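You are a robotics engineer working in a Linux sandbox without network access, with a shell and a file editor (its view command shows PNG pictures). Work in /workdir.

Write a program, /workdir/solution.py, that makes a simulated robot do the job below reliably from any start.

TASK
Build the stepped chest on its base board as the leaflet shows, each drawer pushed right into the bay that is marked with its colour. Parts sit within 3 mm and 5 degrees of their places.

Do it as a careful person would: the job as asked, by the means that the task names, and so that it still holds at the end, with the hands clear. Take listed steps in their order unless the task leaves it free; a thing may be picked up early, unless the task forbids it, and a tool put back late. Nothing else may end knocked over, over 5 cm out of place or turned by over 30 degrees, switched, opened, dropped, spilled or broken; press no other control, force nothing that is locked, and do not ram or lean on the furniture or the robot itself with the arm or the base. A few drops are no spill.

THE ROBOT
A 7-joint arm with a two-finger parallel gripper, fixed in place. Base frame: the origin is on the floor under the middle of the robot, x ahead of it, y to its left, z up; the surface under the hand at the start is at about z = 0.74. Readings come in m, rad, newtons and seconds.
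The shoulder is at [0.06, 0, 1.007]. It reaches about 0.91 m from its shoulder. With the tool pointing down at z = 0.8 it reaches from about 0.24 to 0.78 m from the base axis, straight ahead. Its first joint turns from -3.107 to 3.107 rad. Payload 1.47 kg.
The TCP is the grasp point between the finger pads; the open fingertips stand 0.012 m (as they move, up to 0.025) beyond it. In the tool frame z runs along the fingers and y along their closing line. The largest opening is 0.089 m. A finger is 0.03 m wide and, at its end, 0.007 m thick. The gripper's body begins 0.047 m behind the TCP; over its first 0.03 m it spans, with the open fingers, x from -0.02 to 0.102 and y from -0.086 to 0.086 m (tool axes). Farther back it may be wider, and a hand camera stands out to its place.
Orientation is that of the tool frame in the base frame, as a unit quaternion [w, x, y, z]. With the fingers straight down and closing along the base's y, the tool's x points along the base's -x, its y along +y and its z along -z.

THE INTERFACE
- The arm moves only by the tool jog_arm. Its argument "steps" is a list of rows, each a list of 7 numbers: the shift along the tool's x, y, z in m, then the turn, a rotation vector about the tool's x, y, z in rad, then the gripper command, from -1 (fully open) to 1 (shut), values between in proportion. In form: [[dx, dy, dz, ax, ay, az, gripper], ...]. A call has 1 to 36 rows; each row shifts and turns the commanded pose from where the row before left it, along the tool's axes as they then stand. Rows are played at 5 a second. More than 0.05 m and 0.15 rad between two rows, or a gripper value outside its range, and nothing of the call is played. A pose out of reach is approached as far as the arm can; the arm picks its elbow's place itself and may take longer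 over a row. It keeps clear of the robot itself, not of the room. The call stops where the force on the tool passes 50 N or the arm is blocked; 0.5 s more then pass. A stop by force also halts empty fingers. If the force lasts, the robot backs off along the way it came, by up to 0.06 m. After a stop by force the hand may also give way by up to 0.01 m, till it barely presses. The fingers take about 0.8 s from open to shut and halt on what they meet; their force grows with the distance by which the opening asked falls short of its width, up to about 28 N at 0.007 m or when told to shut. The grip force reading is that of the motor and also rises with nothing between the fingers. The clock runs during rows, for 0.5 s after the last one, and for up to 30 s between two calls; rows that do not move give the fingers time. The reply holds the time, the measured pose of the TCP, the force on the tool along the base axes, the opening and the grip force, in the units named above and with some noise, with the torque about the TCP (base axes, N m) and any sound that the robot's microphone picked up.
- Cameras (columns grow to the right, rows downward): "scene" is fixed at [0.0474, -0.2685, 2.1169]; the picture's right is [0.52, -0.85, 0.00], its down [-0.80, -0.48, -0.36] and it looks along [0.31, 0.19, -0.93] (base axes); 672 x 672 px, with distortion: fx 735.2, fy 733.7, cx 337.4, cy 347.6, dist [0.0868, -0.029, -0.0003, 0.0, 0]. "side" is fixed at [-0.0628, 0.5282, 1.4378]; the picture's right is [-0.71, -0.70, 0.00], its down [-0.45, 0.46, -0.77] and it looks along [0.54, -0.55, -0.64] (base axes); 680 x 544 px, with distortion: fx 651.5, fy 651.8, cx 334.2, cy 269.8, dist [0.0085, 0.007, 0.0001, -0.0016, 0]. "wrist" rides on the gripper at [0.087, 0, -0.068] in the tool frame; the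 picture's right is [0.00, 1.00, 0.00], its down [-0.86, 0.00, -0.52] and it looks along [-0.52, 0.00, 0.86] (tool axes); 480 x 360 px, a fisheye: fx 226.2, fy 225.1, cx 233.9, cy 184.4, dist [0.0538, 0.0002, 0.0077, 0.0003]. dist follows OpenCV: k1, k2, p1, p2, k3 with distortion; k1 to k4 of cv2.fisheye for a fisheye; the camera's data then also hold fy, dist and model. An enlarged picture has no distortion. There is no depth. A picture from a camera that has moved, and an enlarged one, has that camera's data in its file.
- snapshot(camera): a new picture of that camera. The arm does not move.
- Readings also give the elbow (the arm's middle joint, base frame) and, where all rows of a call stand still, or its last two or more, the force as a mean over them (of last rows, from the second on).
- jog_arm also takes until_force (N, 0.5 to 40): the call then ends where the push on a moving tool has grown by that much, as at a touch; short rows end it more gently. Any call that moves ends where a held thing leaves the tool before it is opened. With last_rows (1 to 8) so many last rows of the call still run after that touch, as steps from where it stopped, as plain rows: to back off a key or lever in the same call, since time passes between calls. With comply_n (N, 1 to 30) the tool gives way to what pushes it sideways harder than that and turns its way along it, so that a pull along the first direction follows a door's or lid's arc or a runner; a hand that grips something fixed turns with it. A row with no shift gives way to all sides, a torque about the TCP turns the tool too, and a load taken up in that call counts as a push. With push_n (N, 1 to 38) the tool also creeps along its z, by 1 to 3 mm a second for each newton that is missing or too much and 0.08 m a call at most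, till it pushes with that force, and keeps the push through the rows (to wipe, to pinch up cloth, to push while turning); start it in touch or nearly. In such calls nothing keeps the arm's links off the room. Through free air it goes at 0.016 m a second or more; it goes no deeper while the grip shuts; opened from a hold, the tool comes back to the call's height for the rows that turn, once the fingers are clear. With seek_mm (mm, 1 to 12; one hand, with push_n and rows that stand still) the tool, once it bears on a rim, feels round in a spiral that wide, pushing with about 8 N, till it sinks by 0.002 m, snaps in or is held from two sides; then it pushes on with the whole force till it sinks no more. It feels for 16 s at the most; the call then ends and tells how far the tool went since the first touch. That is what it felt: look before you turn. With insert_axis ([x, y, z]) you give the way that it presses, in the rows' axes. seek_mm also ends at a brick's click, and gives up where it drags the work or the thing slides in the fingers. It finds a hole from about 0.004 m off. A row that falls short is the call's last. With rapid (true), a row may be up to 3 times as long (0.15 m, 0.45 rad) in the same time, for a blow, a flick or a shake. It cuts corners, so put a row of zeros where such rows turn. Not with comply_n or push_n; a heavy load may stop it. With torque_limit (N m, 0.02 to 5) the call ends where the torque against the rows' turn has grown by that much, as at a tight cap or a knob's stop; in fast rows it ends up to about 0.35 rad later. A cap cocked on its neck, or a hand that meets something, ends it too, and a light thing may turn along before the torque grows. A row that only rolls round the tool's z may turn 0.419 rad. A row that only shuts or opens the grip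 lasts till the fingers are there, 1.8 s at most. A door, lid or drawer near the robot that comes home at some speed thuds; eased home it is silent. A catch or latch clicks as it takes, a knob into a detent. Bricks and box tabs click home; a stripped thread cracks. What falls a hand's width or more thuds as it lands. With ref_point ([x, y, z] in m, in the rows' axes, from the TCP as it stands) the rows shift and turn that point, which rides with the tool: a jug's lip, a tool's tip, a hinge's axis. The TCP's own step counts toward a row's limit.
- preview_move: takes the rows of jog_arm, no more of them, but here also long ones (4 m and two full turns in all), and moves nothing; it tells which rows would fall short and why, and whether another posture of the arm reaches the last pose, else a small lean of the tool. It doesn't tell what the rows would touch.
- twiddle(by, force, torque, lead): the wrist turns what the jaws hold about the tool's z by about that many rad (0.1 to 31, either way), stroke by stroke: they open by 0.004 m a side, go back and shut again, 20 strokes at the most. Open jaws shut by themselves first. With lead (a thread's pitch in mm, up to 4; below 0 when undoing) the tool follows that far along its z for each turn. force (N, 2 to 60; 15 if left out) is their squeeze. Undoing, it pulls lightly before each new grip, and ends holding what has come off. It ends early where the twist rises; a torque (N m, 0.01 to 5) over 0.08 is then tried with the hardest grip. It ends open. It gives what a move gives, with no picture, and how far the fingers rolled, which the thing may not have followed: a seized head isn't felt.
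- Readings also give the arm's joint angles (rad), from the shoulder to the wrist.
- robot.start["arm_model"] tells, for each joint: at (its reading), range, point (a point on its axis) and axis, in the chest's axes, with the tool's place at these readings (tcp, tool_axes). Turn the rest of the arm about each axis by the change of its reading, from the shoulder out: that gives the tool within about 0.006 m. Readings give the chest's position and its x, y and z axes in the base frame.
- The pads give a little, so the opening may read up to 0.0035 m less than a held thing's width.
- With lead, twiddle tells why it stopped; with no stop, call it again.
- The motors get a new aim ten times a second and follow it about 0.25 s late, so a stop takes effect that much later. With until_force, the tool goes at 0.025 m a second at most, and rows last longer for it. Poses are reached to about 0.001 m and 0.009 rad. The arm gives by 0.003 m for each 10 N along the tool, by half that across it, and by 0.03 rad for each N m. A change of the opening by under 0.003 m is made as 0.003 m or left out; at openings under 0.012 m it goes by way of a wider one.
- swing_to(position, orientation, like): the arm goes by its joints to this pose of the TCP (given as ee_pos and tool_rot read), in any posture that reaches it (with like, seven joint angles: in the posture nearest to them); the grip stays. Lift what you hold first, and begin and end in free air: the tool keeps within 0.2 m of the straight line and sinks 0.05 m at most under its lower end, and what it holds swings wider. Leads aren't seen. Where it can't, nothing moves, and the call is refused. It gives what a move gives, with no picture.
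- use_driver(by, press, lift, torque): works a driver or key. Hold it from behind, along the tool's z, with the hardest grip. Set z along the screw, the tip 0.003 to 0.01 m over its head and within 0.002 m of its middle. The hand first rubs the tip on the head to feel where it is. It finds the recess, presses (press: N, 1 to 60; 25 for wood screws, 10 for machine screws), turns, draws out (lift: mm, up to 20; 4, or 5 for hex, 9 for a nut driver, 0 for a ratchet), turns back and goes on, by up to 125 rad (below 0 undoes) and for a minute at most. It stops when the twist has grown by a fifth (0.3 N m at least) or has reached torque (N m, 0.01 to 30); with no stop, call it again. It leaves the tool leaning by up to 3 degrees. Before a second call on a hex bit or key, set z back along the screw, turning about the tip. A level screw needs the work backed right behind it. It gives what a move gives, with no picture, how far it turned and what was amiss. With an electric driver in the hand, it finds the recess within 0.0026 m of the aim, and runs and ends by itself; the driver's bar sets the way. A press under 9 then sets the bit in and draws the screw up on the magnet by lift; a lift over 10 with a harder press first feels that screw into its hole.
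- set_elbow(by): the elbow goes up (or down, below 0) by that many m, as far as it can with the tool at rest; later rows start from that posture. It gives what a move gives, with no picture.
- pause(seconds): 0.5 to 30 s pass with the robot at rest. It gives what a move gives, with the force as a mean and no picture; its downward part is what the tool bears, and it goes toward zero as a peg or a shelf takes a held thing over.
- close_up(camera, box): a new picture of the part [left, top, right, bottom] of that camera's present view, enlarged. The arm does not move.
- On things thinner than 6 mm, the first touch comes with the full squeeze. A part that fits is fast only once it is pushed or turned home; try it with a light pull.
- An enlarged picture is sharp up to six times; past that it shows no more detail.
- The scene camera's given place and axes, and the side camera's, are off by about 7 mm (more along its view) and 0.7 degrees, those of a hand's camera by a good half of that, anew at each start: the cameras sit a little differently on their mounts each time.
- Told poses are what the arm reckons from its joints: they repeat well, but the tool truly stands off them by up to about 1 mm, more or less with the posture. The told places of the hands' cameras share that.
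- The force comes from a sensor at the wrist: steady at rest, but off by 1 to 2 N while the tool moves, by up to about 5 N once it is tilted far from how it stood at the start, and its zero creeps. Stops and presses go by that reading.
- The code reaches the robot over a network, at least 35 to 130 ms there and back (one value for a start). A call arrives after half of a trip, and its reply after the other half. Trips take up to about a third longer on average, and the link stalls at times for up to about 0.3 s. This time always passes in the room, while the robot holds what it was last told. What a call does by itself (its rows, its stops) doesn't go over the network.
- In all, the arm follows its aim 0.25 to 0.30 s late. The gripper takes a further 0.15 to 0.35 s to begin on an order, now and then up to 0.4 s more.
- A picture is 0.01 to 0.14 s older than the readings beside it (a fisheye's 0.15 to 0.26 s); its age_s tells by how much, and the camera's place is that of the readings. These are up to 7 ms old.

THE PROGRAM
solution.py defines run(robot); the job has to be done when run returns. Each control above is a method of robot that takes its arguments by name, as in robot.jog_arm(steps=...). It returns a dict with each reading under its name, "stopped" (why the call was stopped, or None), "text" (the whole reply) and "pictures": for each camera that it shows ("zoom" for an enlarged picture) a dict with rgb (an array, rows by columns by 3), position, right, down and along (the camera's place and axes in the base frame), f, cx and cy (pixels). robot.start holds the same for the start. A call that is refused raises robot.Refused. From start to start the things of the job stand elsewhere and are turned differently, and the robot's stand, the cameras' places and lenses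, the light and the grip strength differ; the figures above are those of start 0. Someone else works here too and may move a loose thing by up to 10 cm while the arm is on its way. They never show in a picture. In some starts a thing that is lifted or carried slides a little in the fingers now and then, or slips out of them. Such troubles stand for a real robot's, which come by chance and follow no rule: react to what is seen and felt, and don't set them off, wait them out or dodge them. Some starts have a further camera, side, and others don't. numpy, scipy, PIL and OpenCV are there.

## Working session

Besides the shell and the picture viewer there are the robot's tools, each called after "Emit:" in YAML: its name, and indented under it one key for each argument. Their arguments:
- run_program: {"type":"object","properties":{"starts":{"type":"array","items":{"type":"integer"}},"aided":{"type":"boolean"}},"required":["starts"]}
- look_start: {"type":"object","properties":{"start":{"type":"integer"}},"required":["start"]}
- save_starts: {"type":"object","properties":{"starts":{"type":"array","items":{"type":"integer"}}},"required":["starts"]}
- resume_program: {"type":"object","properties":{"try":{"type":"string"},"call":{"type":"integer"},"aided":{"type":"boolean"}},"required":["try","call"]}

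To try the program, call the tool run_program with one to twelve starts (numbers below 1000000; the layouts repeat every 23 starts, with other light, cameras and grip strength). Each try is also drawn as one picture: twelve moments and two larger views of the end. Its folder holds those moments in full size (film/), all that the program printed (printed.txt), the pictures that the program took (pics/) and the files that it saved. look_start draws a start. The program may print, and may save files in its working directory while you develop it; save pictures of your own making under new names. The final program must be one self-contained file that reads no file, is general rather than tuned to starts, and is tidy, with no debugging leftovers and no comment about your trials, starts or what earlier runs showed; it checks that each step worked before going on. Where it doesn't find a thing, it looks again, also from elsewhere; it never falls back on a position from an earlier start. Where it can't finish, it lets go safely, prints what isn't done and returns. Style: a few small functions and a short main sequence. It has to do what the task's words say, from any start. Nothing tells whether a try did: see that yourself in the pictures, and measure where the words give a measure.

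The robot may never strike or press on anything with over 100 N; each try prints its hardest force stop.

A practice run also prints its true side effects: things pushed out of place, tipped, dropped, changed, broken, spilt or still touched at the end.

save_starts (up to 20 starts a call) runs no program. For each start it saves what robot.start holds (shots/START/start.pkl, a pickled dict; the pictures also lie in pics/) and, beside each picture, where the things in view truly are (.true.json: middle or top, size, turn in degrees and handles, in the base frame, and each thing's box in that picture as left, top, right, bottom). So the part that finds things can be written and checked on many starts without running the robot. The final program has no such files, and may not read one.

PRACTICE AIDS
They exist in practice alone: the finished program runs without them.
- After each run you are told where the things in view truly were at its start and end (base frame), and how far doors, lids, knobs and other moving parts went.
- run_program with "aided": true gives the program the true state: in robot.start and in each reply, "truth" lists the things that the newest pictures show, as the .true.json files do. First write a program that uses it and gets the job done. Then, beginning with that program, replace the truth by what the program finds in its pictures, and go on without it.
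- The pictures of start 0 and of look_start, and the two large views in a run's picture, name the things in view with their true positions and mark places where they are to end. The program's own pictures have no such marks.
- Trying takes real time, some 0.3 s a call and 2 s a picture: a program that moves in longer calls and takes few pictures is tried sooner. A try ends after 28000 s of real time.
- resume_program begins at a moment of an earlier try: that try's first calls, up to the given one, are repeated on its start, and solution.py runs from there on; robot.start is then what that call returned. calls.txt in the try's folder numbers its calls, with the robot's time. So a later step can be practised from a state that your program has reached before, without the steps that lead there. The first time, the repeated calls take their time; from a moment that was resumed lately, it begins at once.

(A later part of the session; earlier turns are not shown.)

```bash
cd /workdir; cat core.py vision.py
```

```text
"""Builds the stepped chest with the hand camera: find, grip, measure in the hand, fit, check."""
import cv2
import numpy as np
from scipy.optimize import least_squares
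from scipy.spatial.transform import Rotation

MM = 1e-3
FULL_OPENING = 88.8


class Trouble(Exception):
    """A step did not work; it may be tried again."""


class Lost(Exception):
    """The job cannot go on."""


# ---------------------------------------------------------------- poses

def pose(position=(0, 0, 0), rotation=np.eye(3)):
    T = np.eye(4)
    T[:3, :3], T[:3, 3] = rotation, position
    return T


def shift(x=0, y=0, z=0):
    """A translation in millimetres."""
    return pose(np.array([x, y, z]) * MM)


def turn(x=0, y=0, z=0):
    """A rotation by a rotation vector in radians."""
    return pose(rotation=Rotation.from_rotvec([x, y, z]).as_matrix())


def step_pose(step):
    return pose(step[:3]) @ turn(*step[3:6])


def step_between(A, B):
    """Shift and rotation vector that lead from A to B, in A's axes."""
    D = inv(A) @ B
    return np.r_[D[:3, 3], Rotation.from_matrix(D[:3, :3]).as_rotvec()]


def inv(T):
    return pose(-T[:3, :3].T @ T[:3, 3], T[:3, :3].T)


def apply(T, points):
    return np.asarray(points) @ T[:3, :3].T + T[:3, 3]


def unit(vectors):
    return vectors / (np.linalg.norm(vectors, axis=-1, keepdims=True) + 1e-12)


def heading(T, axis=0):
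    return np.arctan2(T[1, axis], T[0, axis])


def hand(camera_side, lean=0.0):
    """Fingers down, the camera towards that azimuth, the wrist leaning towards the camera."""
    return turn(z=camera_side) @ turn(y=lean) @ turn(x=np.pi)


def tip_length(opening):
    """How far (mm) the fingertips stand beyond the TCP at this opening (mm)."""
    return np.sqrt(55 ** 2 - (opening / 2 - 8.94) ** 2) - 30


def finger_blocks(opening, play=0):
    """The fingers, their links and the gripper's body in the tool frame, from this opening to play mm wider."""
    tip, inner, outer = tip_length(opening), opening / 2 + 0.6, min(opening + play, FULL_OPENING) / 2
    blocks = [(-23, 23, -52, 52, -150, -46)]
    for side in (-1, 1):
        blocks += [(-15, 15, *sorted([side * inner, side * (outer + 8)]), tip - 43, tip),
                   (-9, 9, *sorted([side * inner, side * (outer + 13)]), tip - 43, tip - 7),
                   (-15, 15, *sorted([side * inner, side * (outer + 42)]), -70, tip - 43)]
    return np.array(blocks).reshape(-1, 3, 2) * MM


def hand_blocks(opening, play=0):
    """The whole hand: the fingers, the camera, the box on its other side and the wrist."""
    rest = [(20, 104, -26, 26, -110, -45), (-58, -20, -36, 36, -124, -83), (-50, 50, -50, 50, -330, -122)]
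    return np.concatenate([finger_blocks(opening, play), np.reshape(rest, (-1, 3, 2)) * MM])


def box_corners(bounds):
    return np.array(np.meshgrid(*bounds)).reshape(3, -1).T


def boxes(solids):
    """Middles, axes and half sizes of all blocks in a list of (pose, blocks)."""
    listed = [(apply(T, blocks.mean(2)), np.tile(T[:3, :3].T, (len(blocks), 1, 1)), np.ptp(blocks, axis=2) / 2)
              for T, blocks in solids]
    return [np.concatenate(column) for column in zip(*listed)]


def gap(first, second, enough=20):
    """The least distance (mm, up to enough) between two sets of boxes, by separating axes; below 0 if they overlap."""
    (middle_a, axes_a, half_a), (middle_b, axes_b, half_b) = first, second
    span = (half_a[:, None] @ abs(axes_a)) + (half_b[:, None] @ abs(axes_b))[:, 0]
    i, j = np.nonzero((abs(middle_a[:, None] - middle_b) - span < enough * MM).all(-1))
    a, b = axes_a[i], axes_b[j]
    crossed = np.cross(a[:, :, None], b[:, None]).reshape(-1, 9, 3) + 1e-7
    axes = np.concatenate([a, b, unit(crossed)], 1)
    reach = abs(axes @ a.swapaxes(1, 2)) @ half_a[i, :, None] + abs(axes @ b.swapaxes(1, 2)) @ half_b[j, :, None]
    apart = (abs(axes @ (middle_a[i] - middle_b[j])[..., None]) - reach).max(1)
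    return apart.min(initial=enough * MM) / MM


def sweep(A, B, corners, long_way=False):
    """Poses about 20 mm apart along straight lines through the corners, turning from A's attitude to B's on the way."""
    swing = (heading(B, 1) - heading(A, 1) + np.pi) % (2 * np.pi) - np.pi
    swing -= 2 * np.pi * np.sign(swing) * long_way
    tilt = step_between(turn(z=swing) @ A, B)[3:]
    along = np.r_[0, np.cumsum(np.linalg.norm(np.diff(corners, axis=0), axis=1) + 1e-6)]
    count = int(max(along[-1] / (20 * MM), abs(swing) / 0.15, np.linalg.norm(tilt) / 0.15)) + 1
    for share in np.arange(count + 1) / count:
        position = [np.interp(share * along[-1], along, values) for values in np.transpose(corners)]
        yield pose(position) @ turn(z=share * swing) @ pose(rotation=A[:3, :3]) @ turn(*share * tilt)


# ---------------------------------------------------------------- the arm

class Arm:
    """Motion in base-frame poses on top of the robot's relative rows."""

    def __init__(self, robot):
        self.robot = robot
        self.model = robot.start["arm_model"]
        self.grip, self.holding = -1.0, 0
        self.dice = np.random.default_rng(0)
        self.read(robot.start, moved_freely=False)

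    def read(self, reply, moved_freely=True):
        self.reply = reply
        w, x, y, z = reply["tool_rot"]
        self.pose = pose(reply["ee_pos"], Rotation.from_quat([x, y, z, w]).as_matrix())
        self.opening = reply["grip_width"] / MM
        if moved_freely:
            lag = step_between(self.pose, self.aim)
            moved_freely = np.linalg.norm(lag[:3]) < 1.5 * MM and np.linalg.norm(lag[3:]) < 0.015
        if not moved_freely:
            self.aim = self.pose
        if self.holding and ("left the tool" in str(reply["stopped"]) or self.opening < self.holding - 3):
            self.holding = 0
            raise Trouble("it slipped out of the fingers")

    def forward(self, joints):
        m, T = self.model, np.eye(4)
        turns = Rotation.from_rotvec(np.array(m["axis"]) * (joints - m["at"])[:, None]).as_matrix()
        for R, point in zip(turns, np.array(m["point"])):
            T = T @ pose(point - R @ point, R)
        return pose(self.reply["chest position"]) @ T @ pose(m["tcp"], np.array(m["tool_axes"]).T)

    def posture(self, T):
        """Joint angles for T that keep clear of the joints' ends, or None if out of reach."""
        def cost(q):
            miss = step_between(self.forward(q), T)
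            ends = np.maximum(0, [abs(q[6]) - 2.4, q[3] - 2.65, 0.7 - q[3], abs(q[1]) - 1.3])
            return np.r_[miss[:3] * 300, miss[3:] * 100, 2 * ends, 0.1 * q[2], 0.1 * q[4]]
        azimuth = np.arctan2(T[1, 3], T[0, 3] - 0.06)
        roll = (azimuth - heading(T) + np.pi) % (2 * np.pi) - np.pi
        low, high = np.array(self.model["range"]).T
        best = None
        for side in {np.sign(roll) or 1, 1, -1} if abs(roll) > 2.3 else (0,):
            wrist = 2.4 * side if side else roll
            seed = [azimuth - 0.7 * side, 0.2, 0.7 * side, 1.8, 0, 1.2, wrist]
            fit = least_squares(cost, seed, bounds=(low, high), max_nfev=40, ftol=1e-3)
            if best is None or fit.cost < best.cost:
                best = fit
        reached = np.linalg.norm(best.fun[:6]) < 0.3 and 0.62 < best.x[3] < 3
        return best.x if reached else None

    def reaches(self, *poses):
        return all(self.posture(T) is not None for T in poses)

    def rows(self, targets, speed):
        """Rows along straight lines through the targets, speed mm to a row at most."""
        rows, at = [], self.aim
        for target in targets:
            start, step = at, step_between(at, target)
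            count = int(max(np.linalg.norm(step[:3]) / MM / speed, np.linalg.norm(step[3:]) / 0.12)) + 1
            for k in range(1, count + 1):
                following = start @ step_pose(step * k / count)
                rows.append([*map(float, step_between(at, following)), self.grip])
                at = following
        return rows

    def move(self, *targets, speed=30, rest=1, **options):
        """Goes through the targets; returns why it stopped early, or None."""
        rows = self.rows(targets, speed) + [[0] * 6 + [self.grip]] * rest
        for first in range(0, len(rows), 36):
            for row in rows[first:first + 36]:
                self.aim = self.aim @ step_pose(row)
            reply = self.robot.jog_arm(steps=rows[first:first + 36], **options)
            self.read(reply, moved_freely=not reply["stopped"])
            if reply["stopped"]:
                return reply["stopped"]
        return None

    def go(self, *targets, **options):
        """A move through free air that has to arrive."""
        stopped = self.move(*targets, **options)
        miss = step_between(self.pose, targets[-1])
        if stopped or np.linalg.norm(miss[:3]) > 4 * MM or np.linalg.norm(miss[3:]) > 0.04:
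            raise Trouble(f"the arm did not arrive ({stopped or 'out of reach'})")

    def overhead(self, T):
        """The pose above T, clear of the bench and well within reach; above a low pose the hand hangs straight."""
        spoke = T[:2, 3] - [0.06, 0]
        spoke *= np.clip(np.linalg.norm(spoke), 0.33, 0.55) / np.linalg.norm(spoke)
        attitude = T if T[2, 3] > 1.02 else hand(heading(T, 1) + np.pi / 2)
        return pose([0.06 + spoke[0], spoke[1], max(T[2, 3], 1.07)], attitude[:3, :3])

    def travel(self, T):
        """Up, across the bench by the joints, and down to T, warily among the things on the bench."""
        like, above = self.posture(T), self.overhead(T)
        if like is None:
            raise Trouble("a place is out of reach")
        if self.pose[2, 3] < 1.06:
            self.move(shift(z=25) @ self.aim, self.overhead(self.pose), rest=0)
        if self.pose[2, 3] < 1.02:
            self.go(self.overhead(self.pose) @ turn(z=-0.3 * self.reply["joint angles"][6]), rest=2)
        if not self.swing(above, like):
            middle = pose([0.5, 0, 1.12]) @ hand(0)
            if not (self.swing(middle, self.posture(middle)) and self.swing(above, like)):
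                raise Trouble("the arm found no way there")
        if T[2, 3] < 0.92:
            self.go(above @ step_pose(step_between(above, T) * (above[2, 3] - 0.92) / (above[2, 3] - T[2, 3])), rest=0)
            self.go(T, rest=2, until_force=12)
        else:
            self.go(T, rest=2)

    def swing(self, T, like):
        x, y, z, w = Rotation.from_matrix(T[:3, :3]).as_quat()
        try:
            reply = self.robot.swing_to(position=T[:3, 3].tolist(), orientation=[w, x, y, z], like=like.tolist())
        except self.robot.Refused:
            return False
        self.read(reply, moved_freely=False)
        return True

    def can_follow(self, path):
        """Whether the arm gets through these poses from its present posture."""
        path = [self.aim, *path[:-1:len(path) // 30 + 1], path[-1]]
        rows = [[*map(float, step_between(A, B)), self.grip] for A, B in zip(path, path[1:])]
        try:
            text = self.robot.preview_move(steps=rows)["text"]
        except self.robot.Refused as refusal:
            text = f"fall short {refusal}"
        return "fall short" not in text

    def settle(self, T, point, axis):
        """Brings a point of the tool to its place under T, finely so across the axis, unless it touches on the way.
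        The arm moves in small steps, so a slight turn about the point gives it other places to reach."""
        if self.move(T, speed=5, rest=2, until_force=4):
            return
        for attempt in range(14):
            miss, twist = apply(T, point) - apply(self.pose, point), step_between(self.pose, T)[3:]
            miss, slack = miss - axis * (miss @ axis), 1 + attempt / 10
            if np.linalg.norm(twist) < 0.008 * slack:
                if np.linalg.norm(miss) < 0.35 * MM * slack:
                    return
                twist = (twist + self.dice.uniform(-0.004, 0.004, 3)) * (attempt % 3 == 2)
            self.go(pose(miss) @ self.aim @ pose(point) @ turn(*twist) @ pose(-point), rest=2)

    def glide(self, offset, **options):
        """A straight move by this base-frame offset (mm)."""
        return self.move(shift(*offset) @ self.aim, **options)

    def press(self, offset, speed, force):
        """A glide that ends where it meets this force (N); returns whether it did."""
        before = np.array(self.reply["force"])
        stopped = self.glide(offset, speed=speed, rest=2, until_force=force)
        return bool(stopped) or (before - self.reply["force"]) @ unit(offset) > force

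    def set_opening(self, opening, wait=True):
        self.grip, self.holding = float(np.clip(1 - 2 * opening / FULL_OPENING, -1, 1)), 0
        if wait:
            self.move(rest=4)


# ---------------------------------------------------------------- the hand camera

def camera_pose(picture):
    return pose(picture["position"], np.array([picture["right"], picture["down"], picture["along"]]).T)


class View:
    """An enlarged picture with the tool's pose at that moment."""

    def __init__(self, picture, eye):
        self.rgb, self.eye, self.opening = picture["rgb"], eye, eye.arm.opening
        self.f, self.centre = picture["f"], np.array([picture["cx"], picture["cy"]])
        self.told = camera_pose(picture)
        self.smooth = cv2.GaussianBlur(np.sqrt(self.rgb.astype(np.float32)), (0, 0), 0.7)

    @property
    def camera(self):
        return self.told @ self.eye.error

    @property
    def tool(self):
        return self.told @ inv(self.eye.mount)

    def pixels(self, points, camera=None):
        local = apply(inv(self.camera if camera is None else camera), points)
        return local[..., :2] / np.maximum(local[..., 2:], 1e-3) * self.f + self.centre

    def fingers(self):
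        return self.tool, finger_blocks(self.opening) + np.array([-1.4, 1.4]) * MM

    def clear(self):
        """1 where the fingers do not fill the picture."""
        mask = np.ones(self.rgb.shape[:2], np.float32)
        for block in self.fingers()[1]:
            corners = self.pixels(apply(self.tool, box_corners(block)))
            cv2.fillConvexPoly(mask, cv2.convexHull(np.clip(corners, -5000, 5000).astype(np.int32)), 0)
        return mask

    def inside(self, pixels, margin=4):
        return ((pixels > margin) & (pixels < np.array(self.rgb.shape[1::-1]) - 1 - margin)).all(-1)


def sample(image, pixels):
    flat = pixels.reshape(len(pixels), -1, 2).astype(np.float32)
    values = cv2.remap(image, flat, None, cv2.INTER_LINEAR, borderMode=cv2.BORDER_REPLICATE)
    return values.reshape(pixels.shape[:-1] + image.shape[2:])


class Eye:
    """The hand camera: its told place on the tool as a mean of all readings, and that place's error once it is measured."""

    def __init__(self, arm):
        self.arm, self.lens = arm, arm.robot.start["pictures"]["wrist"]
        self.mount, self.readings = inv(arm.pose) @ camera_pose(self.lens), 1
        self.error = np.eye(4)

    def look(self, points, margin=6):
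< truncated lines 344-460 >
... -7.5, 0)]
    blocks += [(-x, x, -3, 3, 0, z) for x, z in ((27.5, 15.5), (25, 17.2), (22.5, 19), (16, 21.3), (11.5, 22.4))]
    return Shape(edges, blocks, rest=22, twins=(Z,), handles=((0, X), (1, Y), (2, Z), (3, X)))


def top_board(half, slots, twin):
    outline = (-half, half, -46.9, 46.9)
    edges = [edge for box in [outline] + slots for z in (8, 0) for edge in ring(*box, z)]
    return Shape(edges, [(*outline, 0, 8)], [(*outline, 1)] + [(*box, -1) for box in slots], 8, 20.3,
                 twins=(twin,), handles=((0, X), (0, Z)))


def shelf_board():
    edges = along_y((-26.4, 26.4), -35.5, 35.5, (6, 0)) + along_x(-25, 25, (-39.5, 39.5), (4.8, 1.2))
    blocks = [(-26.4, 26.4, -35.5, 35.5, 0, 6), (-25.2, 25.2, -39.5, 39.5, 1.2, 4.8)]
    return Shape(edges, blocks, [(-26.4, 26.4, -39, 39, 1)], 6, 20.4, (X, Y, Z), ((0, X), (1, Y), (0, Z)))


def drawer_box():
    edges = ring(-23.3, 23.3, 0, 5.8, 36.9) + posts((-23.3, 23.3), (0, 5.8), 0, 36.9) + along_x(-23.3, 23.3, (0, 5.8), [0])
    edges += along_y((-23.3, 23.3, -19.5, 19.5), 7, 72, [31]) + along_y((-23.3, 23.3), 7, 72, [0])
    edges += along_x(-19.5, 19.5, [72.8], [31]) + along_x(-20, 20, [78.3], (2, 29.3)) + posts((-21.3, 21.3), [78.3], 2, 29.3)
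    blocks = [(-23.3, 23.3, 0, 5.8, 0, 36.9), (-23.3, 23.3, 0, 75, 0, 31), (-21.3, 21.3, 0, 78.3, 2, 29.3), (-6.5, 6.5, -14, 0, 12, 25)]
    return Shape(edges, blocks, [(-23.3, 23.3, 6, 78, 1), (-19.5, 19.5, 6, 72.8, -1)], 31,
                 handles=((1, X), (2, Y), (1, Z)))


def rails(half):
    ridges = [(-half, half, y, y + 8) for y in (-24, 16)]
    edges = ring(*ridges[0], 20) + ring(*ridges[1], 20) + ring(-half, half, -24, 24, 0)
    blocks = [(*ridge, 0, 20) for ridge in ridges] + [(-half, half, -24, 24, 0, 10)]
    return Shape(edges, blocks, [(-half, half, -24, 24, 1)], 20, twins=(Z,))


def rack(half_length, half_depth, height, walls):
    outline = (-half_length, half_length, -half_depth, half_depth)
    edges = ring(*outline, height) + ring(*outline, 0)
    return Shape(edges, [(*wall, 0, height) for wall in walls], [(*outline, 1)], height, twins=(Z,))


BASE = base_board()
UPRIGHTS = {"tall end upright": upright(126, {1: (38, 82)}, False),
            "tall inner upright": upright(126, {-1: (38, 82), 1: (38,)}, True),
            "medium upright": upright(82, {-1: (38,), 1: ()}, True), "short upright": upright(38, {-1: ()}, False)}
PANELS = {"tall back panel": back_panel(125.7, 3.7), "medium back panel": back_panel(81.7, 5.7),
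          "short back panel": back_panel(37.7, 15.7)}
CREST = crest_strip()
NARROW_TOP = top_board(28.9, [(20, 25.9, -15.5, 15.5)], X)
WIDE_TOP = top_board(34.4, [(25.5, 31.4, -15.4, 15.4), (-31.4, -25.5, -15.4, 15.4), (-15.3, 15.3, 24.7, 31.3)], Y)
SHELF = shelf_board()
DRAWER = drawer_box()
UPRIGHT_RACK = rack(100, 54, 24, [(max(x - 19.5, -100), min(x + 19.5, 100), -54, 54) for x in range(-100, 101, 50)]
                    + [(-100, 100, -54, -46), (-100, 100, 46, 54)])
PANEL_RACK = rack(143, 22, 28, [(-143, 143, -22, -3), (-143, 143, 3, 22)]
                  + [(x - 3, x + 3, -3, 3) for x in range(-140, 141, 70)])
TOP_RAILS, SHELF_RAILS = rails(135), rails(125)
TABLE = Shape([], [(-900, 900, -900, 900, -100, 0)])
UNDERLAY = Shape(ring(-125, 125, -83, 71, -7), [(-125, 125, -83, 71, -BASE_HEIGHT, -7)])
LEAFLET = Shape([], [(-216, 216, -8, 150, -60, 300)], [(-210, 210, 0, 120, 1)], twins=(Z,))


# ---------------------------------------------------------------- finding and fitting

def search(views, shape, floor, centre, extent, count=1, grain=1.5 * MM):
    """The best places, as (score, pose), where the shape's plan shows within extent of centre."""
    height = floor + (shape.rest + shape.plan_z) * MM
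    corner = np.asarray(centre[:2]) - extent
    size = tuple(int(n) for n in 2 * np.asarray(extent) * np.ones(2) / grain)
    to_base = np.array([[grain, 0, corner[0]], [0, grain, corner[1]], [0, 0, height], [0, 0, 1]])
    field, weight = np.zeros(size[::-1] + (2,), np.float32), np.zeros(size[::-1], np.float32)
    for view in views:
        lens = np.array([[view.f, 0, view.centre[0]], [0, view.f, view.centre[1]], [0, 0, 1]])
        warp = lens @ inv(view.camera)[:3] @ to_base
        flat, seen = (cv2.warpPerspective(image, warp, size, flags=cv2.INTER_LINEAR | cv2.WARP_INVERSE_MAP)
                      for image in (view.smooth[..., 0].copy(), view.clear()))
        seen = cv2.erode((seen > 0.99).astype(np.float32), np.ones((7, 7), np.uint8))
        slope = np.dstack(np.gradient(cv2.GaussianBlur(flat, (0, 0), 0.8)))[..., ::-1]
        field += slope * (seen / np.sqrt((slope ** 2).sum(-1) + 0.3 ** 2))[..., None]
        weight += seen
    field /= np.maximum(weight, 1)[..., None]
    light = -(np.gradient(field[..., 0], axis=1) + np.gradient(field[..., 1], axis=0))
    reach = int(np.linalg.norm(shape.corners[:, :2], axis=1).max() / grain) + 3
    grid = np.dstack(np.meshgrid(*[np.arange(-reach, reach + 1) * grain / MM] * 2))
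    rim = sum(2 * (x1 - x0 + y1 - y0) for x0, x1, y0, y1, _ in shape.plan) * MM / grain
    best, yaws = np.zeros_like(light), np.zeros_like(light)
    for yaw in np.arange(-np.pi, 0 if Z in shape.twins else np.pi, 2.0 / reach):
        x, y = np.moveaxis(grid @ turn(z=yaw)[:2, :2], -1, 0)
        mask = sum(sign * np.clip(np.minimum(x - x0, x1 - x) * MM / grain + 0.5, 0, 1)
                   * np.clip(np.minimum(y - y0, y1 - y) * MM / grain + 0.5, 0, 1) for x0, x1, y0, y1, sign in shape.plan)
        score = cv2.filter2D(light, -1, np.minimum(mask, 1).astype(np.float32) / rim, borderType=cv2.BORDER_CONSTANT)
        yaws[score > best] = yaw
        best = np.maximum(best, score)
    found = []
    for _ in range(count):
        row, column = np.unravel_index(best.argmax(), best.shape)
        place = [*(corner + np.array([column, row]) * grain), floor + shape.rest * MM]
        found.append((float(best[row, column]), pose(place) @ turn(z=yaws[row, column])))
        cv2.circle(best, (int(column), int(row)), int(20 * MM / grain), 0, -1)
    return found


def hidden(points, camera, blockers):
    """Which base-frame points lie behind one of the (pose, blocks) as seen from the camera's place."""
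    behind = np.zeros(len(points), bool)
    for T, blocks in blockers:
        start = apply(inv(T), points)[:, None]
        ray = apply(inv(T), camera) - start + 1e-9
        low, high = (blocks[..., 0] + 0.45 * MM - start) / ray, (blocks[..., 1] - 0.45 * MM - start) / ray
        enter, leave = np.minimum(low, high).max(-1), np.maximum(low, high).min(-1)
        behind |= ((leave > enter) & (leave > 0) & (enter < 1)).any(1)
    return behind


def edge_points(view, shape, T, blockers):
    """Points along the shape's visible edges, with their pixels, the edges' directions and their edges' point counts."""
    ends = view.pixels(apply(T, shape.edges))
    lengths = np.linalg.norm(ends[:, 1] - ends[:, 0], axis=1)
    counts = np.clip(lengths // 7 + (lengths > 5), 0, 60).astype(int)
    edge = np.repeat(np.arange(len(counts)), counts)
    share = np.concatenate([(np.arange(n) + 1) / (n + 1) for n in counts])[:, None]
    points = shape.edges[edge, 0] * (1 - share) + shape.edges[edge, 1] * share
    placed = apply(T, points)
    pixels = view.pixels(placed)
    run = view.pixels(placed + (shape.edges[edge, 1] - shape.edges[edge, 0]) @ T[:3, :3].T * 0.01) - pixels
    run /= np.linalg.norm(run, axis=1, keepdims=True) + 1e-9
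    keep = view.inside(pixels) & ~hidden(placed, view.camera[:3, 3], [(T, shape.blocks), view.fingers(), *blockers])
    points, pixels, run, edge = points[keep], pixels[keep], run[keep], edge[keep]
    gap = pixels[:, None] - pixels
    across = abs(gap[..., 0] * run[:, 1] - gap[..., 1] * run[:, 0])
    crowded = (across < 3) & ((gap ** 2).sum(-1) < 64) & (abs(run @ run.T) > 0.9) & (edge[:, None] > edge)
    keep = ~crowded.any(1)
    return points[keep], pixels[keep], run[keep], np.bincount(edge[keep], minlength=1)[edge[keep]]


def nearest_edge(view, pixels, run, reach):
    """Offset (px) to the clearest edge across each pixel, and that edge's strength."""
    normal = run[:, ::-1] * [-1, 1]
    across = np.arange(-np.ceil(reach.max()) - 1, np.ceil(reach.max()) + 1.1, 0.5)
    spots = (pixels[:, None, None] + normal[:, None, None] * across[:, None, None]
             + run[:, None, None] * np.arange(-3, 4)[:, None])
    profile = sample(view.smooth, spots).mean(2)
    slope = np.linalg.norm(profile[:, 2:] - profile[:, :-2], axis=-1)
    before, here, after, across = slope[:, :-2], slope[:, 1:-1], slope[:, 2:], across[2:-2]
    peaks = here * (here > before) * (here >= after) * (abs(across) <= reach[:, None])
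    pick = np.arange(len(pixels)), (peaks * np.exp(-0.5 * (across / reach[:, None]) ** 2)).argmax(1)
    bend = np.minimum(before - 2 * here + after, -1e-6)[pick]
    return across[pick[1]] + np.clip(0.25 * (before - after)[pick] / bend, -0.5, 0.5), peaks[pick], normal


def refine(views, shape, T, spread, reaches=(3, 2, 1.2, 0.7, 0.5, 0.5), blockers=(), pivot=(0, 0, 0)):
    """Fits the shape's edges to the pictures. spread: how far (mm, mrad) the pose may be off, about the pivot.
    Returns the pose and the share of its visible edges that the pictures bear out."""
    start, step, support = T @ pose(pivot), np.zeros(6), 0.0
    for reach in reaches:
        slopes, misses, strengths, counts = [], [], [], []
        for view in views:
            points, pixels, run, count = edge_points(view, shape, T, blockers)
            if len(points):
                to_camera = inv(view.camera) @ T
                scale = view.f / apply(to_camera, points)[:, 2] * MM
                offset, strength, normal = nearest_edge(view, pixels, run, np.maximum(reach * scale, 1.5))
                push = np.c_[normal, -(normal * (pixels - view.centre)).sum(1) / view.f] @ to_camera[:3, :3]
                slopes.append(np.c_[push, np.cross(points - pivot, push)])
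                misses.append(offset / scale)
                strengths.append(strength)
                counts.append(count)
        if sum(map(len, misses)) < 12:
            return T, 0.0
        J, miss, strength, count = map(np.concatenate, (slopes, misses, strengths, counts))
        change, stiffness = np.zeros(6), np.diag(1 / np.square(spread))
        worth = 1 / (0.25 ** 2 + count * 0.15 ** 2)
        for width in np.array([1, 0.5, 0.3, 0.3, 0.3]) * reach:
            left = miss - J @ change
            weight = worth * np.minimum(strength / 0.5, 1) ** 2 / (1 + (left / width) ** 2) ** 2
            change = np.linalg.solve((J.T * weight) @ J + stiffness, (J.T * weight) @ miss - stiffness @ step)
        step += change
        T = start @ step_pose(step * MM) @ inv(pose(pivot))
        support = float(np.average((strength > 0.15) & (abs(miss - J @ change) < 0.7 * reach), weights=worth))
    return T, support


FREE = (20, 20, 20, 50, 50, 100)
FLAT = (10, 10, 0.1, 0.5, 0.5, 100)


def find_base(arm, eye):
    """A first pose of the base board from high above, with the picture."""
    for y in (0, 0.25, -0.25):
        arm.travel(eye.viewpoint([0.52, y, 0.74], 0.47, hand(0, -0.42), 0.42))
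        view = eye.look([[x, y + side, 0.74] for x in (0.3, 0.75) for side in (-0.27, 0, 0.27)], 0)
        T = search([view], BASE, 0.74, (0.52, y), 0.3)[0][1]
        T, support = refine([view], BASE, T, FREE, (6, 4, 3, 2, 1.2, 1.2))
        if support > 0.7:
            return T, view
    raise Trouble("the base board was not found")


def calibrate(arm, eye):
    """Measures the camera's mounting error from several sides of the base board; returns the board's pose."""
    base, view = find_base(arm, eye)
    sights = [(view, view.pixels(apply(base, BASE.edges[:, 0])))]
    stands = [(-1.6, 0.2, 0.35, -110), (-1.6, -0.5, 0.6, 110), (0, -0.5, 0.45, -130), (0, -0.5, 0.45, 130),
              (0, 0.2, 0.3, 0), (1.6, -0.5, 0.6, -110), (1.6, 0.2, 0.35, 110)]
    for side, lean, angle, aside in stands:
        level = hand(heading(base) + np.pi / 2 + side, lean)
        arm.go(eye.viewpoint(base[:3, 3], 0.28, level, angle) @ shift(y=aside), rest=2)
        view = eye.look(apply(base, BASE.corners), 18)
        T = search([view], BASE, base[2, 3] - BASE_HEIGHT * MM, base[:2, 3], 0.16, grain=2 * MM)[0][1]
        T, support = refine([view], BASE, T, FREE, (6, 4, 3, 2, 1.2, 0.7, 0.5, 0.5))
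        if support > 0.7:
            sights.append((view, view.pixels(apply(T, BASE.edges[:, 0]))))
    if len(sights) < 5:
        raise Trouble("the base board could not be measured")

    def level_base(x):
        return pose(base[:3, 3] + x[6:9] * MM) @ turn(z=heading(base) + x[9] * MM)

    def misses(x):
        points = apply(level_base(x), BASE.edges[:, 0])
        return np.concatenate([(view.pixels(points, view.told @ step_pose(x[:6] * MM)) - seen).ravel() * 270 / view.f
                               for view, seen in sights])
    x = least_squares(misses, np.zeros(10), loss="soft_l1", f_scale=0.3).x
    eye.error = step_pose(x[:6] * MM)
    return level_base(x)


def survey(arm, eye, base, offset=0.0):
    """Pictures of the whole bench from three places high above it."""
    views, floor = [], base[2, 3] - BASE_HEIGHT * MM
    sides = np.array([0.32, 0, -0.32]) * (1 if arm.pose[1, 3] > base[1, 3] else -1)
    for y in base[1, 3] + sides + offset:
        x = base[0, 3] - 0.04
        arm.travel(eye.viewpoint([x, y, floor], 0.47, hand(0, -0.42), 0.42))
        for near, far in ((-0.2, 0.2), (0.08, 0.52)):
            views.append(eye.look([[x + a, y + b, floor] for a in (near, far) for b in (-0.25, 0, 0.25)], 0))
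    return views


def colours(views, points):
    """For each view the shares of red, green and blue (per cent) at base-frame points; NaN where it does not show them."""
    shares = []
    for view in views:
        pixels = view.pixels(points)
        rgb = sample(view.smooth, pixels) ** 2
        shown = view.inside(pixels) & (sample(view.clear(), pixels) > 0.99)
        shares.append(np.where(shown[..., None], 100 * rgb / (rgb.sum(-1, keepdims=True) + 1e-6), np.nan))
    return np.array(shares)


def colour_along(views, T, start, end):
    """The usual colour along a line given in T's axes (mm)."""
    shares = colours(views, apply(T, np.linspace(start, end, 9) * MM)).reshape(-1, 3)
    shares = shares[~np.isnan(shares[:, 0])]
    return np.median(shares, axis=0) if len(shares) else np.zeros(3)


def free_spots(views, base):
    """Points on the bench with bare mat all round them."""
    grid = np.dstack(np.meshgrid(np.arange(-500, 500, 5), np.arange(-250, 200, 5), -BASE_HEIGHT))
    points = apply(base, grid * MM)
    shares = colours(views, points)
    bare = (np.linalg.norm(shares - np.nanmedian(shares.reshape(-1, 3), axis=0), axis=-1) < 4).any(0)
    bare = cv2.morphologyEx(bare.astype(np.uint8), cv2.MORPH_CLOSE, np.ones((3, 3), np.uint8))
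    room = cv2.distanceTransform(np.pad(bare, 1), cv2.DIST_L2, 5)[1:-1, 1:-1] * 5
    return list(points[::8, ::8][room[::8, ::8] > 45])
```

```bash
cd /workdir; sed -n 340,361p core.py; sed -n 1,100p vision.py
```

```text
        self.mount, self.readings = inv(arm.pose) @ camera_pose(self.lens), 1
        self.error = np.eye(4)

    def look(self, points, margin=6):
        """An enlarged picture of these base-frame points."""
        local = apply(inv(self.arm.pose @ self.mount @ self.error), points)
        radius = np.hypot(local[:, 0], local[:, 1]) + 1e-9
        angle = np.arctan2(radius, local[:, 2])
        angle *= 1 + sum(k * angle ** (2 * n + 2) for n, k in enumerate(self.lens["dist"]))
        pixels = local[:, :2] * (angle / radius)[:, None] * self.lens["f"] + [self.lens["cx"], self.lens["cy"]]
        size = np.array(self.lens["rgb"].shape[1::-1])
        low = np.clip(pixels.min(0) - margin, [40, 0], size - [80, 40])
        high = np.clip(pixels.max(0) + margin, low + 40, size - [40, 0])
        reply = self.arm.robot.close_up(camera="wrist", box=[*map(float, low), *map(float, high)])
        view, self.readings = View(reply["pictures"]["zoom"], self), self.readings + 1
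        self.mount = self.mount @ step_pose(step_between(self.arm.pose @ self.mount, view.told) / self.readings)
        return view

    def viewpoint(self, point, distance, orientation, angle=0.0):
        """The tool pose from which the point lies that far off, at that angle from the fingers' direction."""
        sight = np.array([-np.sin(angle), 0, np.cos(angle)]) * distance
        return pose(point) @ orientation @ pose(-sight - self.mount[:3, 3])
from core import *


# ---------------------------------------------------------------- shapes (mm; x right, y to the back, z up)

def ring(x0, x1, y0, y1, z):
    corners = [(x0, y0, z), (x1, y0, z), (x1, y1, z), (x0, y1, z)]
    return [(corners[k], corners[(k + 1) % 4]) for k in range(4)]


def posts(xs, ys, z0, z1):
    return [((x, y, z0), (x, y, z1)) for x in xs for y in ys]


def along_y(xs, y0, y1, zs):
    return [((x, y0, z), (x, y1, z)) for x in xs for z in zs]


def along_x(x0, x1, ys, zs):
    return [((x0, y, z), (x1, y, z)) for y in ys for z in zs]


class Shape:
    """edges: what is fitted to pictures; blocks: what hides and obstructs; plan: the light and dark patches seen
    from above, at plan_z; rest: its height over the mat where it is kept; twins: the axes about which half a turn
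    changes nothing; handles: each block and axis across which the fingers can hold it."""

    def __init__(self, edges, blocks, plan=(), plan_z=0, rest=0, twins=(), handles=()):
        self.edges = np.array(edges, float).reshape(-1, 2, 3) * MM
        self.blocks = np.array(blocks, float).reshape(-1, 3, 2) * MM
        self.plan, self.plan_z, self.rest, self.twins, self.handles = plan, plan_z, rest, twins, handles
        self.size = self.blocks[..., 1].max(0) / MM
        self.corners = box_corners(np.c_[self.blocks[..., 0].min(0), self.blocks[..., 1].max(0)])
        self.middle, extent = self.corners.mean(0), np.ptp(self.corners, axis=0)
        self.core = (self.middle[:, None] + np.outer(np.maximum(extent / 2 - 9.5 * MM, MM), (-1, 1)))[None]

    def turned(self, T, axes):
        """The pose T, and T after half a turn about each of these axes through the middle."""
        return [T] + [T @ pose(self.middle) @ turn(*np.eye(3)[axis] * np.pi) @ pose(-self.middle) for axis in axes]

    def alike(self, T):
        return self.turned(T, self.twins)


X, Y, Z = range(3)
COLUMNS = (-85.5, -28.5, 28.5, 85.5)
BAYS = (-57, 0, 57)
FLOORS = (0, 44.3, 88.3)
ROOFS = (126, 82, 38)
BASE_HEIGHT = 18
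MARKS = [(x - 18.9, x + 6.9, -62, -50.1) for x in BAYS]


def base_board():
    holes = [(x - 4.8, x + 4.8, y - 10.3, y + 10.3) for x in COLUMNS for y in (-22, 22)]
    outline = (-107.9, 107.9, -65.9, 53.9)
    edges = [edge for box in holes + MARKS + [outline] for edge in ring(*box, 0)]
    return Shape(edges, [(*outline, -BASE_HEIGHT, 0)], [(*outline, 1)] + [(*box, -1) for box in holes + MARKS],
                 rest=BASE_HEIGHT)


def upright(height, sides, ledge):
    """sides: for each face with a panel groove (-1 left, 1 right) the heights of its shelf grooves."""
    edges = along_y((-4.3, 4.3), -45, 34, [height]) + along_x(-4.2, 4.2, (-45, 45), [height])
    edges += along_y((-4.3, 4.3), 40, 45, [height]) + posts((-4.3, 4.3), (-45, 45), 0, height)
    edges += along_x(-4.5, 4.5, [-45], [0])
    for side, grooves in sides.items():
        edges += along_y([1.7 * side], 35, 39.6, [height]) + along_x(1.7 * side, 4.2 * side, (35, 39.6), [height])
        edges += along_y([4.5 * side], -45, 34, [z + rise for z in grooves for rise in (0, 6.6)])
        edges += along_x(1.5 * side, 4.5 * side, [-45], [z + rise for z in grooves for rise in (0, 6.6)])
        edges += posts([4.5 * side], (35, 39.6), 0, height)
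    edges += (along_y([8.5], -35, 34, (height - 44, height - 50)) + along_x(4.5, 8.5, [-35], (height - 44, height - 50))) * ledge
    edges += along_x(-2.6, 2.6, (-15, 15), [height])
    for y0, y1 in ((-45, -32), (-12, 12), (32, 45)):
        edges += along_y((-4.5, 4.5), y0, y1, [0])
    edges += posts((-4.5, 4.5), (-32, -12, 12, 32), -9, 0) + posts((-2.6, 2.6), (-15, 15), height, height + 5)
    edges += along_y((-3, 3), -29, -15, [-12]) + along_y((-3, 3), 15, 29, [-12]) + along_y((-1.5, 1.5), -13, 13, [height + 7.5])
    blocks = [(-4.4, 4.4, -45, 45, 0, height), (-2.7, 2.7, -15, 15, height, height + 7.5)]
    blocks += [(-4.4, 4.4, y - 10, y + 10, -12, 0) for y in (-22, 22)]
    blocks += [(4.5, 8.5, -35, 34, height - 50, height - 44)] * ledge
    return Shape(edges, blocks, rest=18.3, handles=((0, X), (0, Z), (1, Y), (2, Y), (3, Y)))


def back_panel(height, rest):
    low, high = 2.8, height - 2.8
    edges = ring(-25.4, 25.4, -1.2, 1.2, height) + posts((-26.2, 26.2), (-2, 2), low, high)
    edges += along_y((-26.2, 26.2), -2, 2, [low]) + along_x(-26.2, 26.2, (-2, 2), (low, high))
    edges += along_x(-25.4, 25.4, (-1.2, 1.2), [0])
    blocks = [(-26.2, 26.2, -2, 2, low, high), (-25.8, 25.8, -1.6, 1.6, 0, height)]
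    return Shape(edges, blocks, rest=rest, twins=(X, Y, Z), handles=((0, X), (0, Y), (1, Z)))


def crest_strip():
    arch = [(-30, 0), (-30, 13), (-20, 20), (-7, 23), (7, 23), (20, 20), (30, 13), (30, 0)]
    edges = [((a[0], y, a[1]), (b[0], y, b[1])) for a, b in zip(arch, arch[1:]) for y in (-3, 3)]
    edges += along_y((-30, 30), -3, 3, (0, 13)) + along_y((-20, 20), -3, 3, [20])
    edges += along_x(-30, -15, (-3, 3), [0]) + along_x(15, 30, (-3, 3), [0])
    edges += posts((-15, 15), (-3, 3), -5, 0) + along_x(-13.7, 13.7, (-1.8, 1.8), [-7.5])
    blocks = [(-30, 30, -3, 3, 0, 13), (-20, 20, -3, 3, 0, 20), (-7, 7, -3, 3, -7.5, 23), (-15, 15, -3, 3, -7.5, 0)]
    blocks += [(-x, x, -3, 3, 0, z) for x, z in ((27.5, 15.5), (25, 17.2), (22.5, 19), (16, 21.3), (11.5, 22.4))]
```

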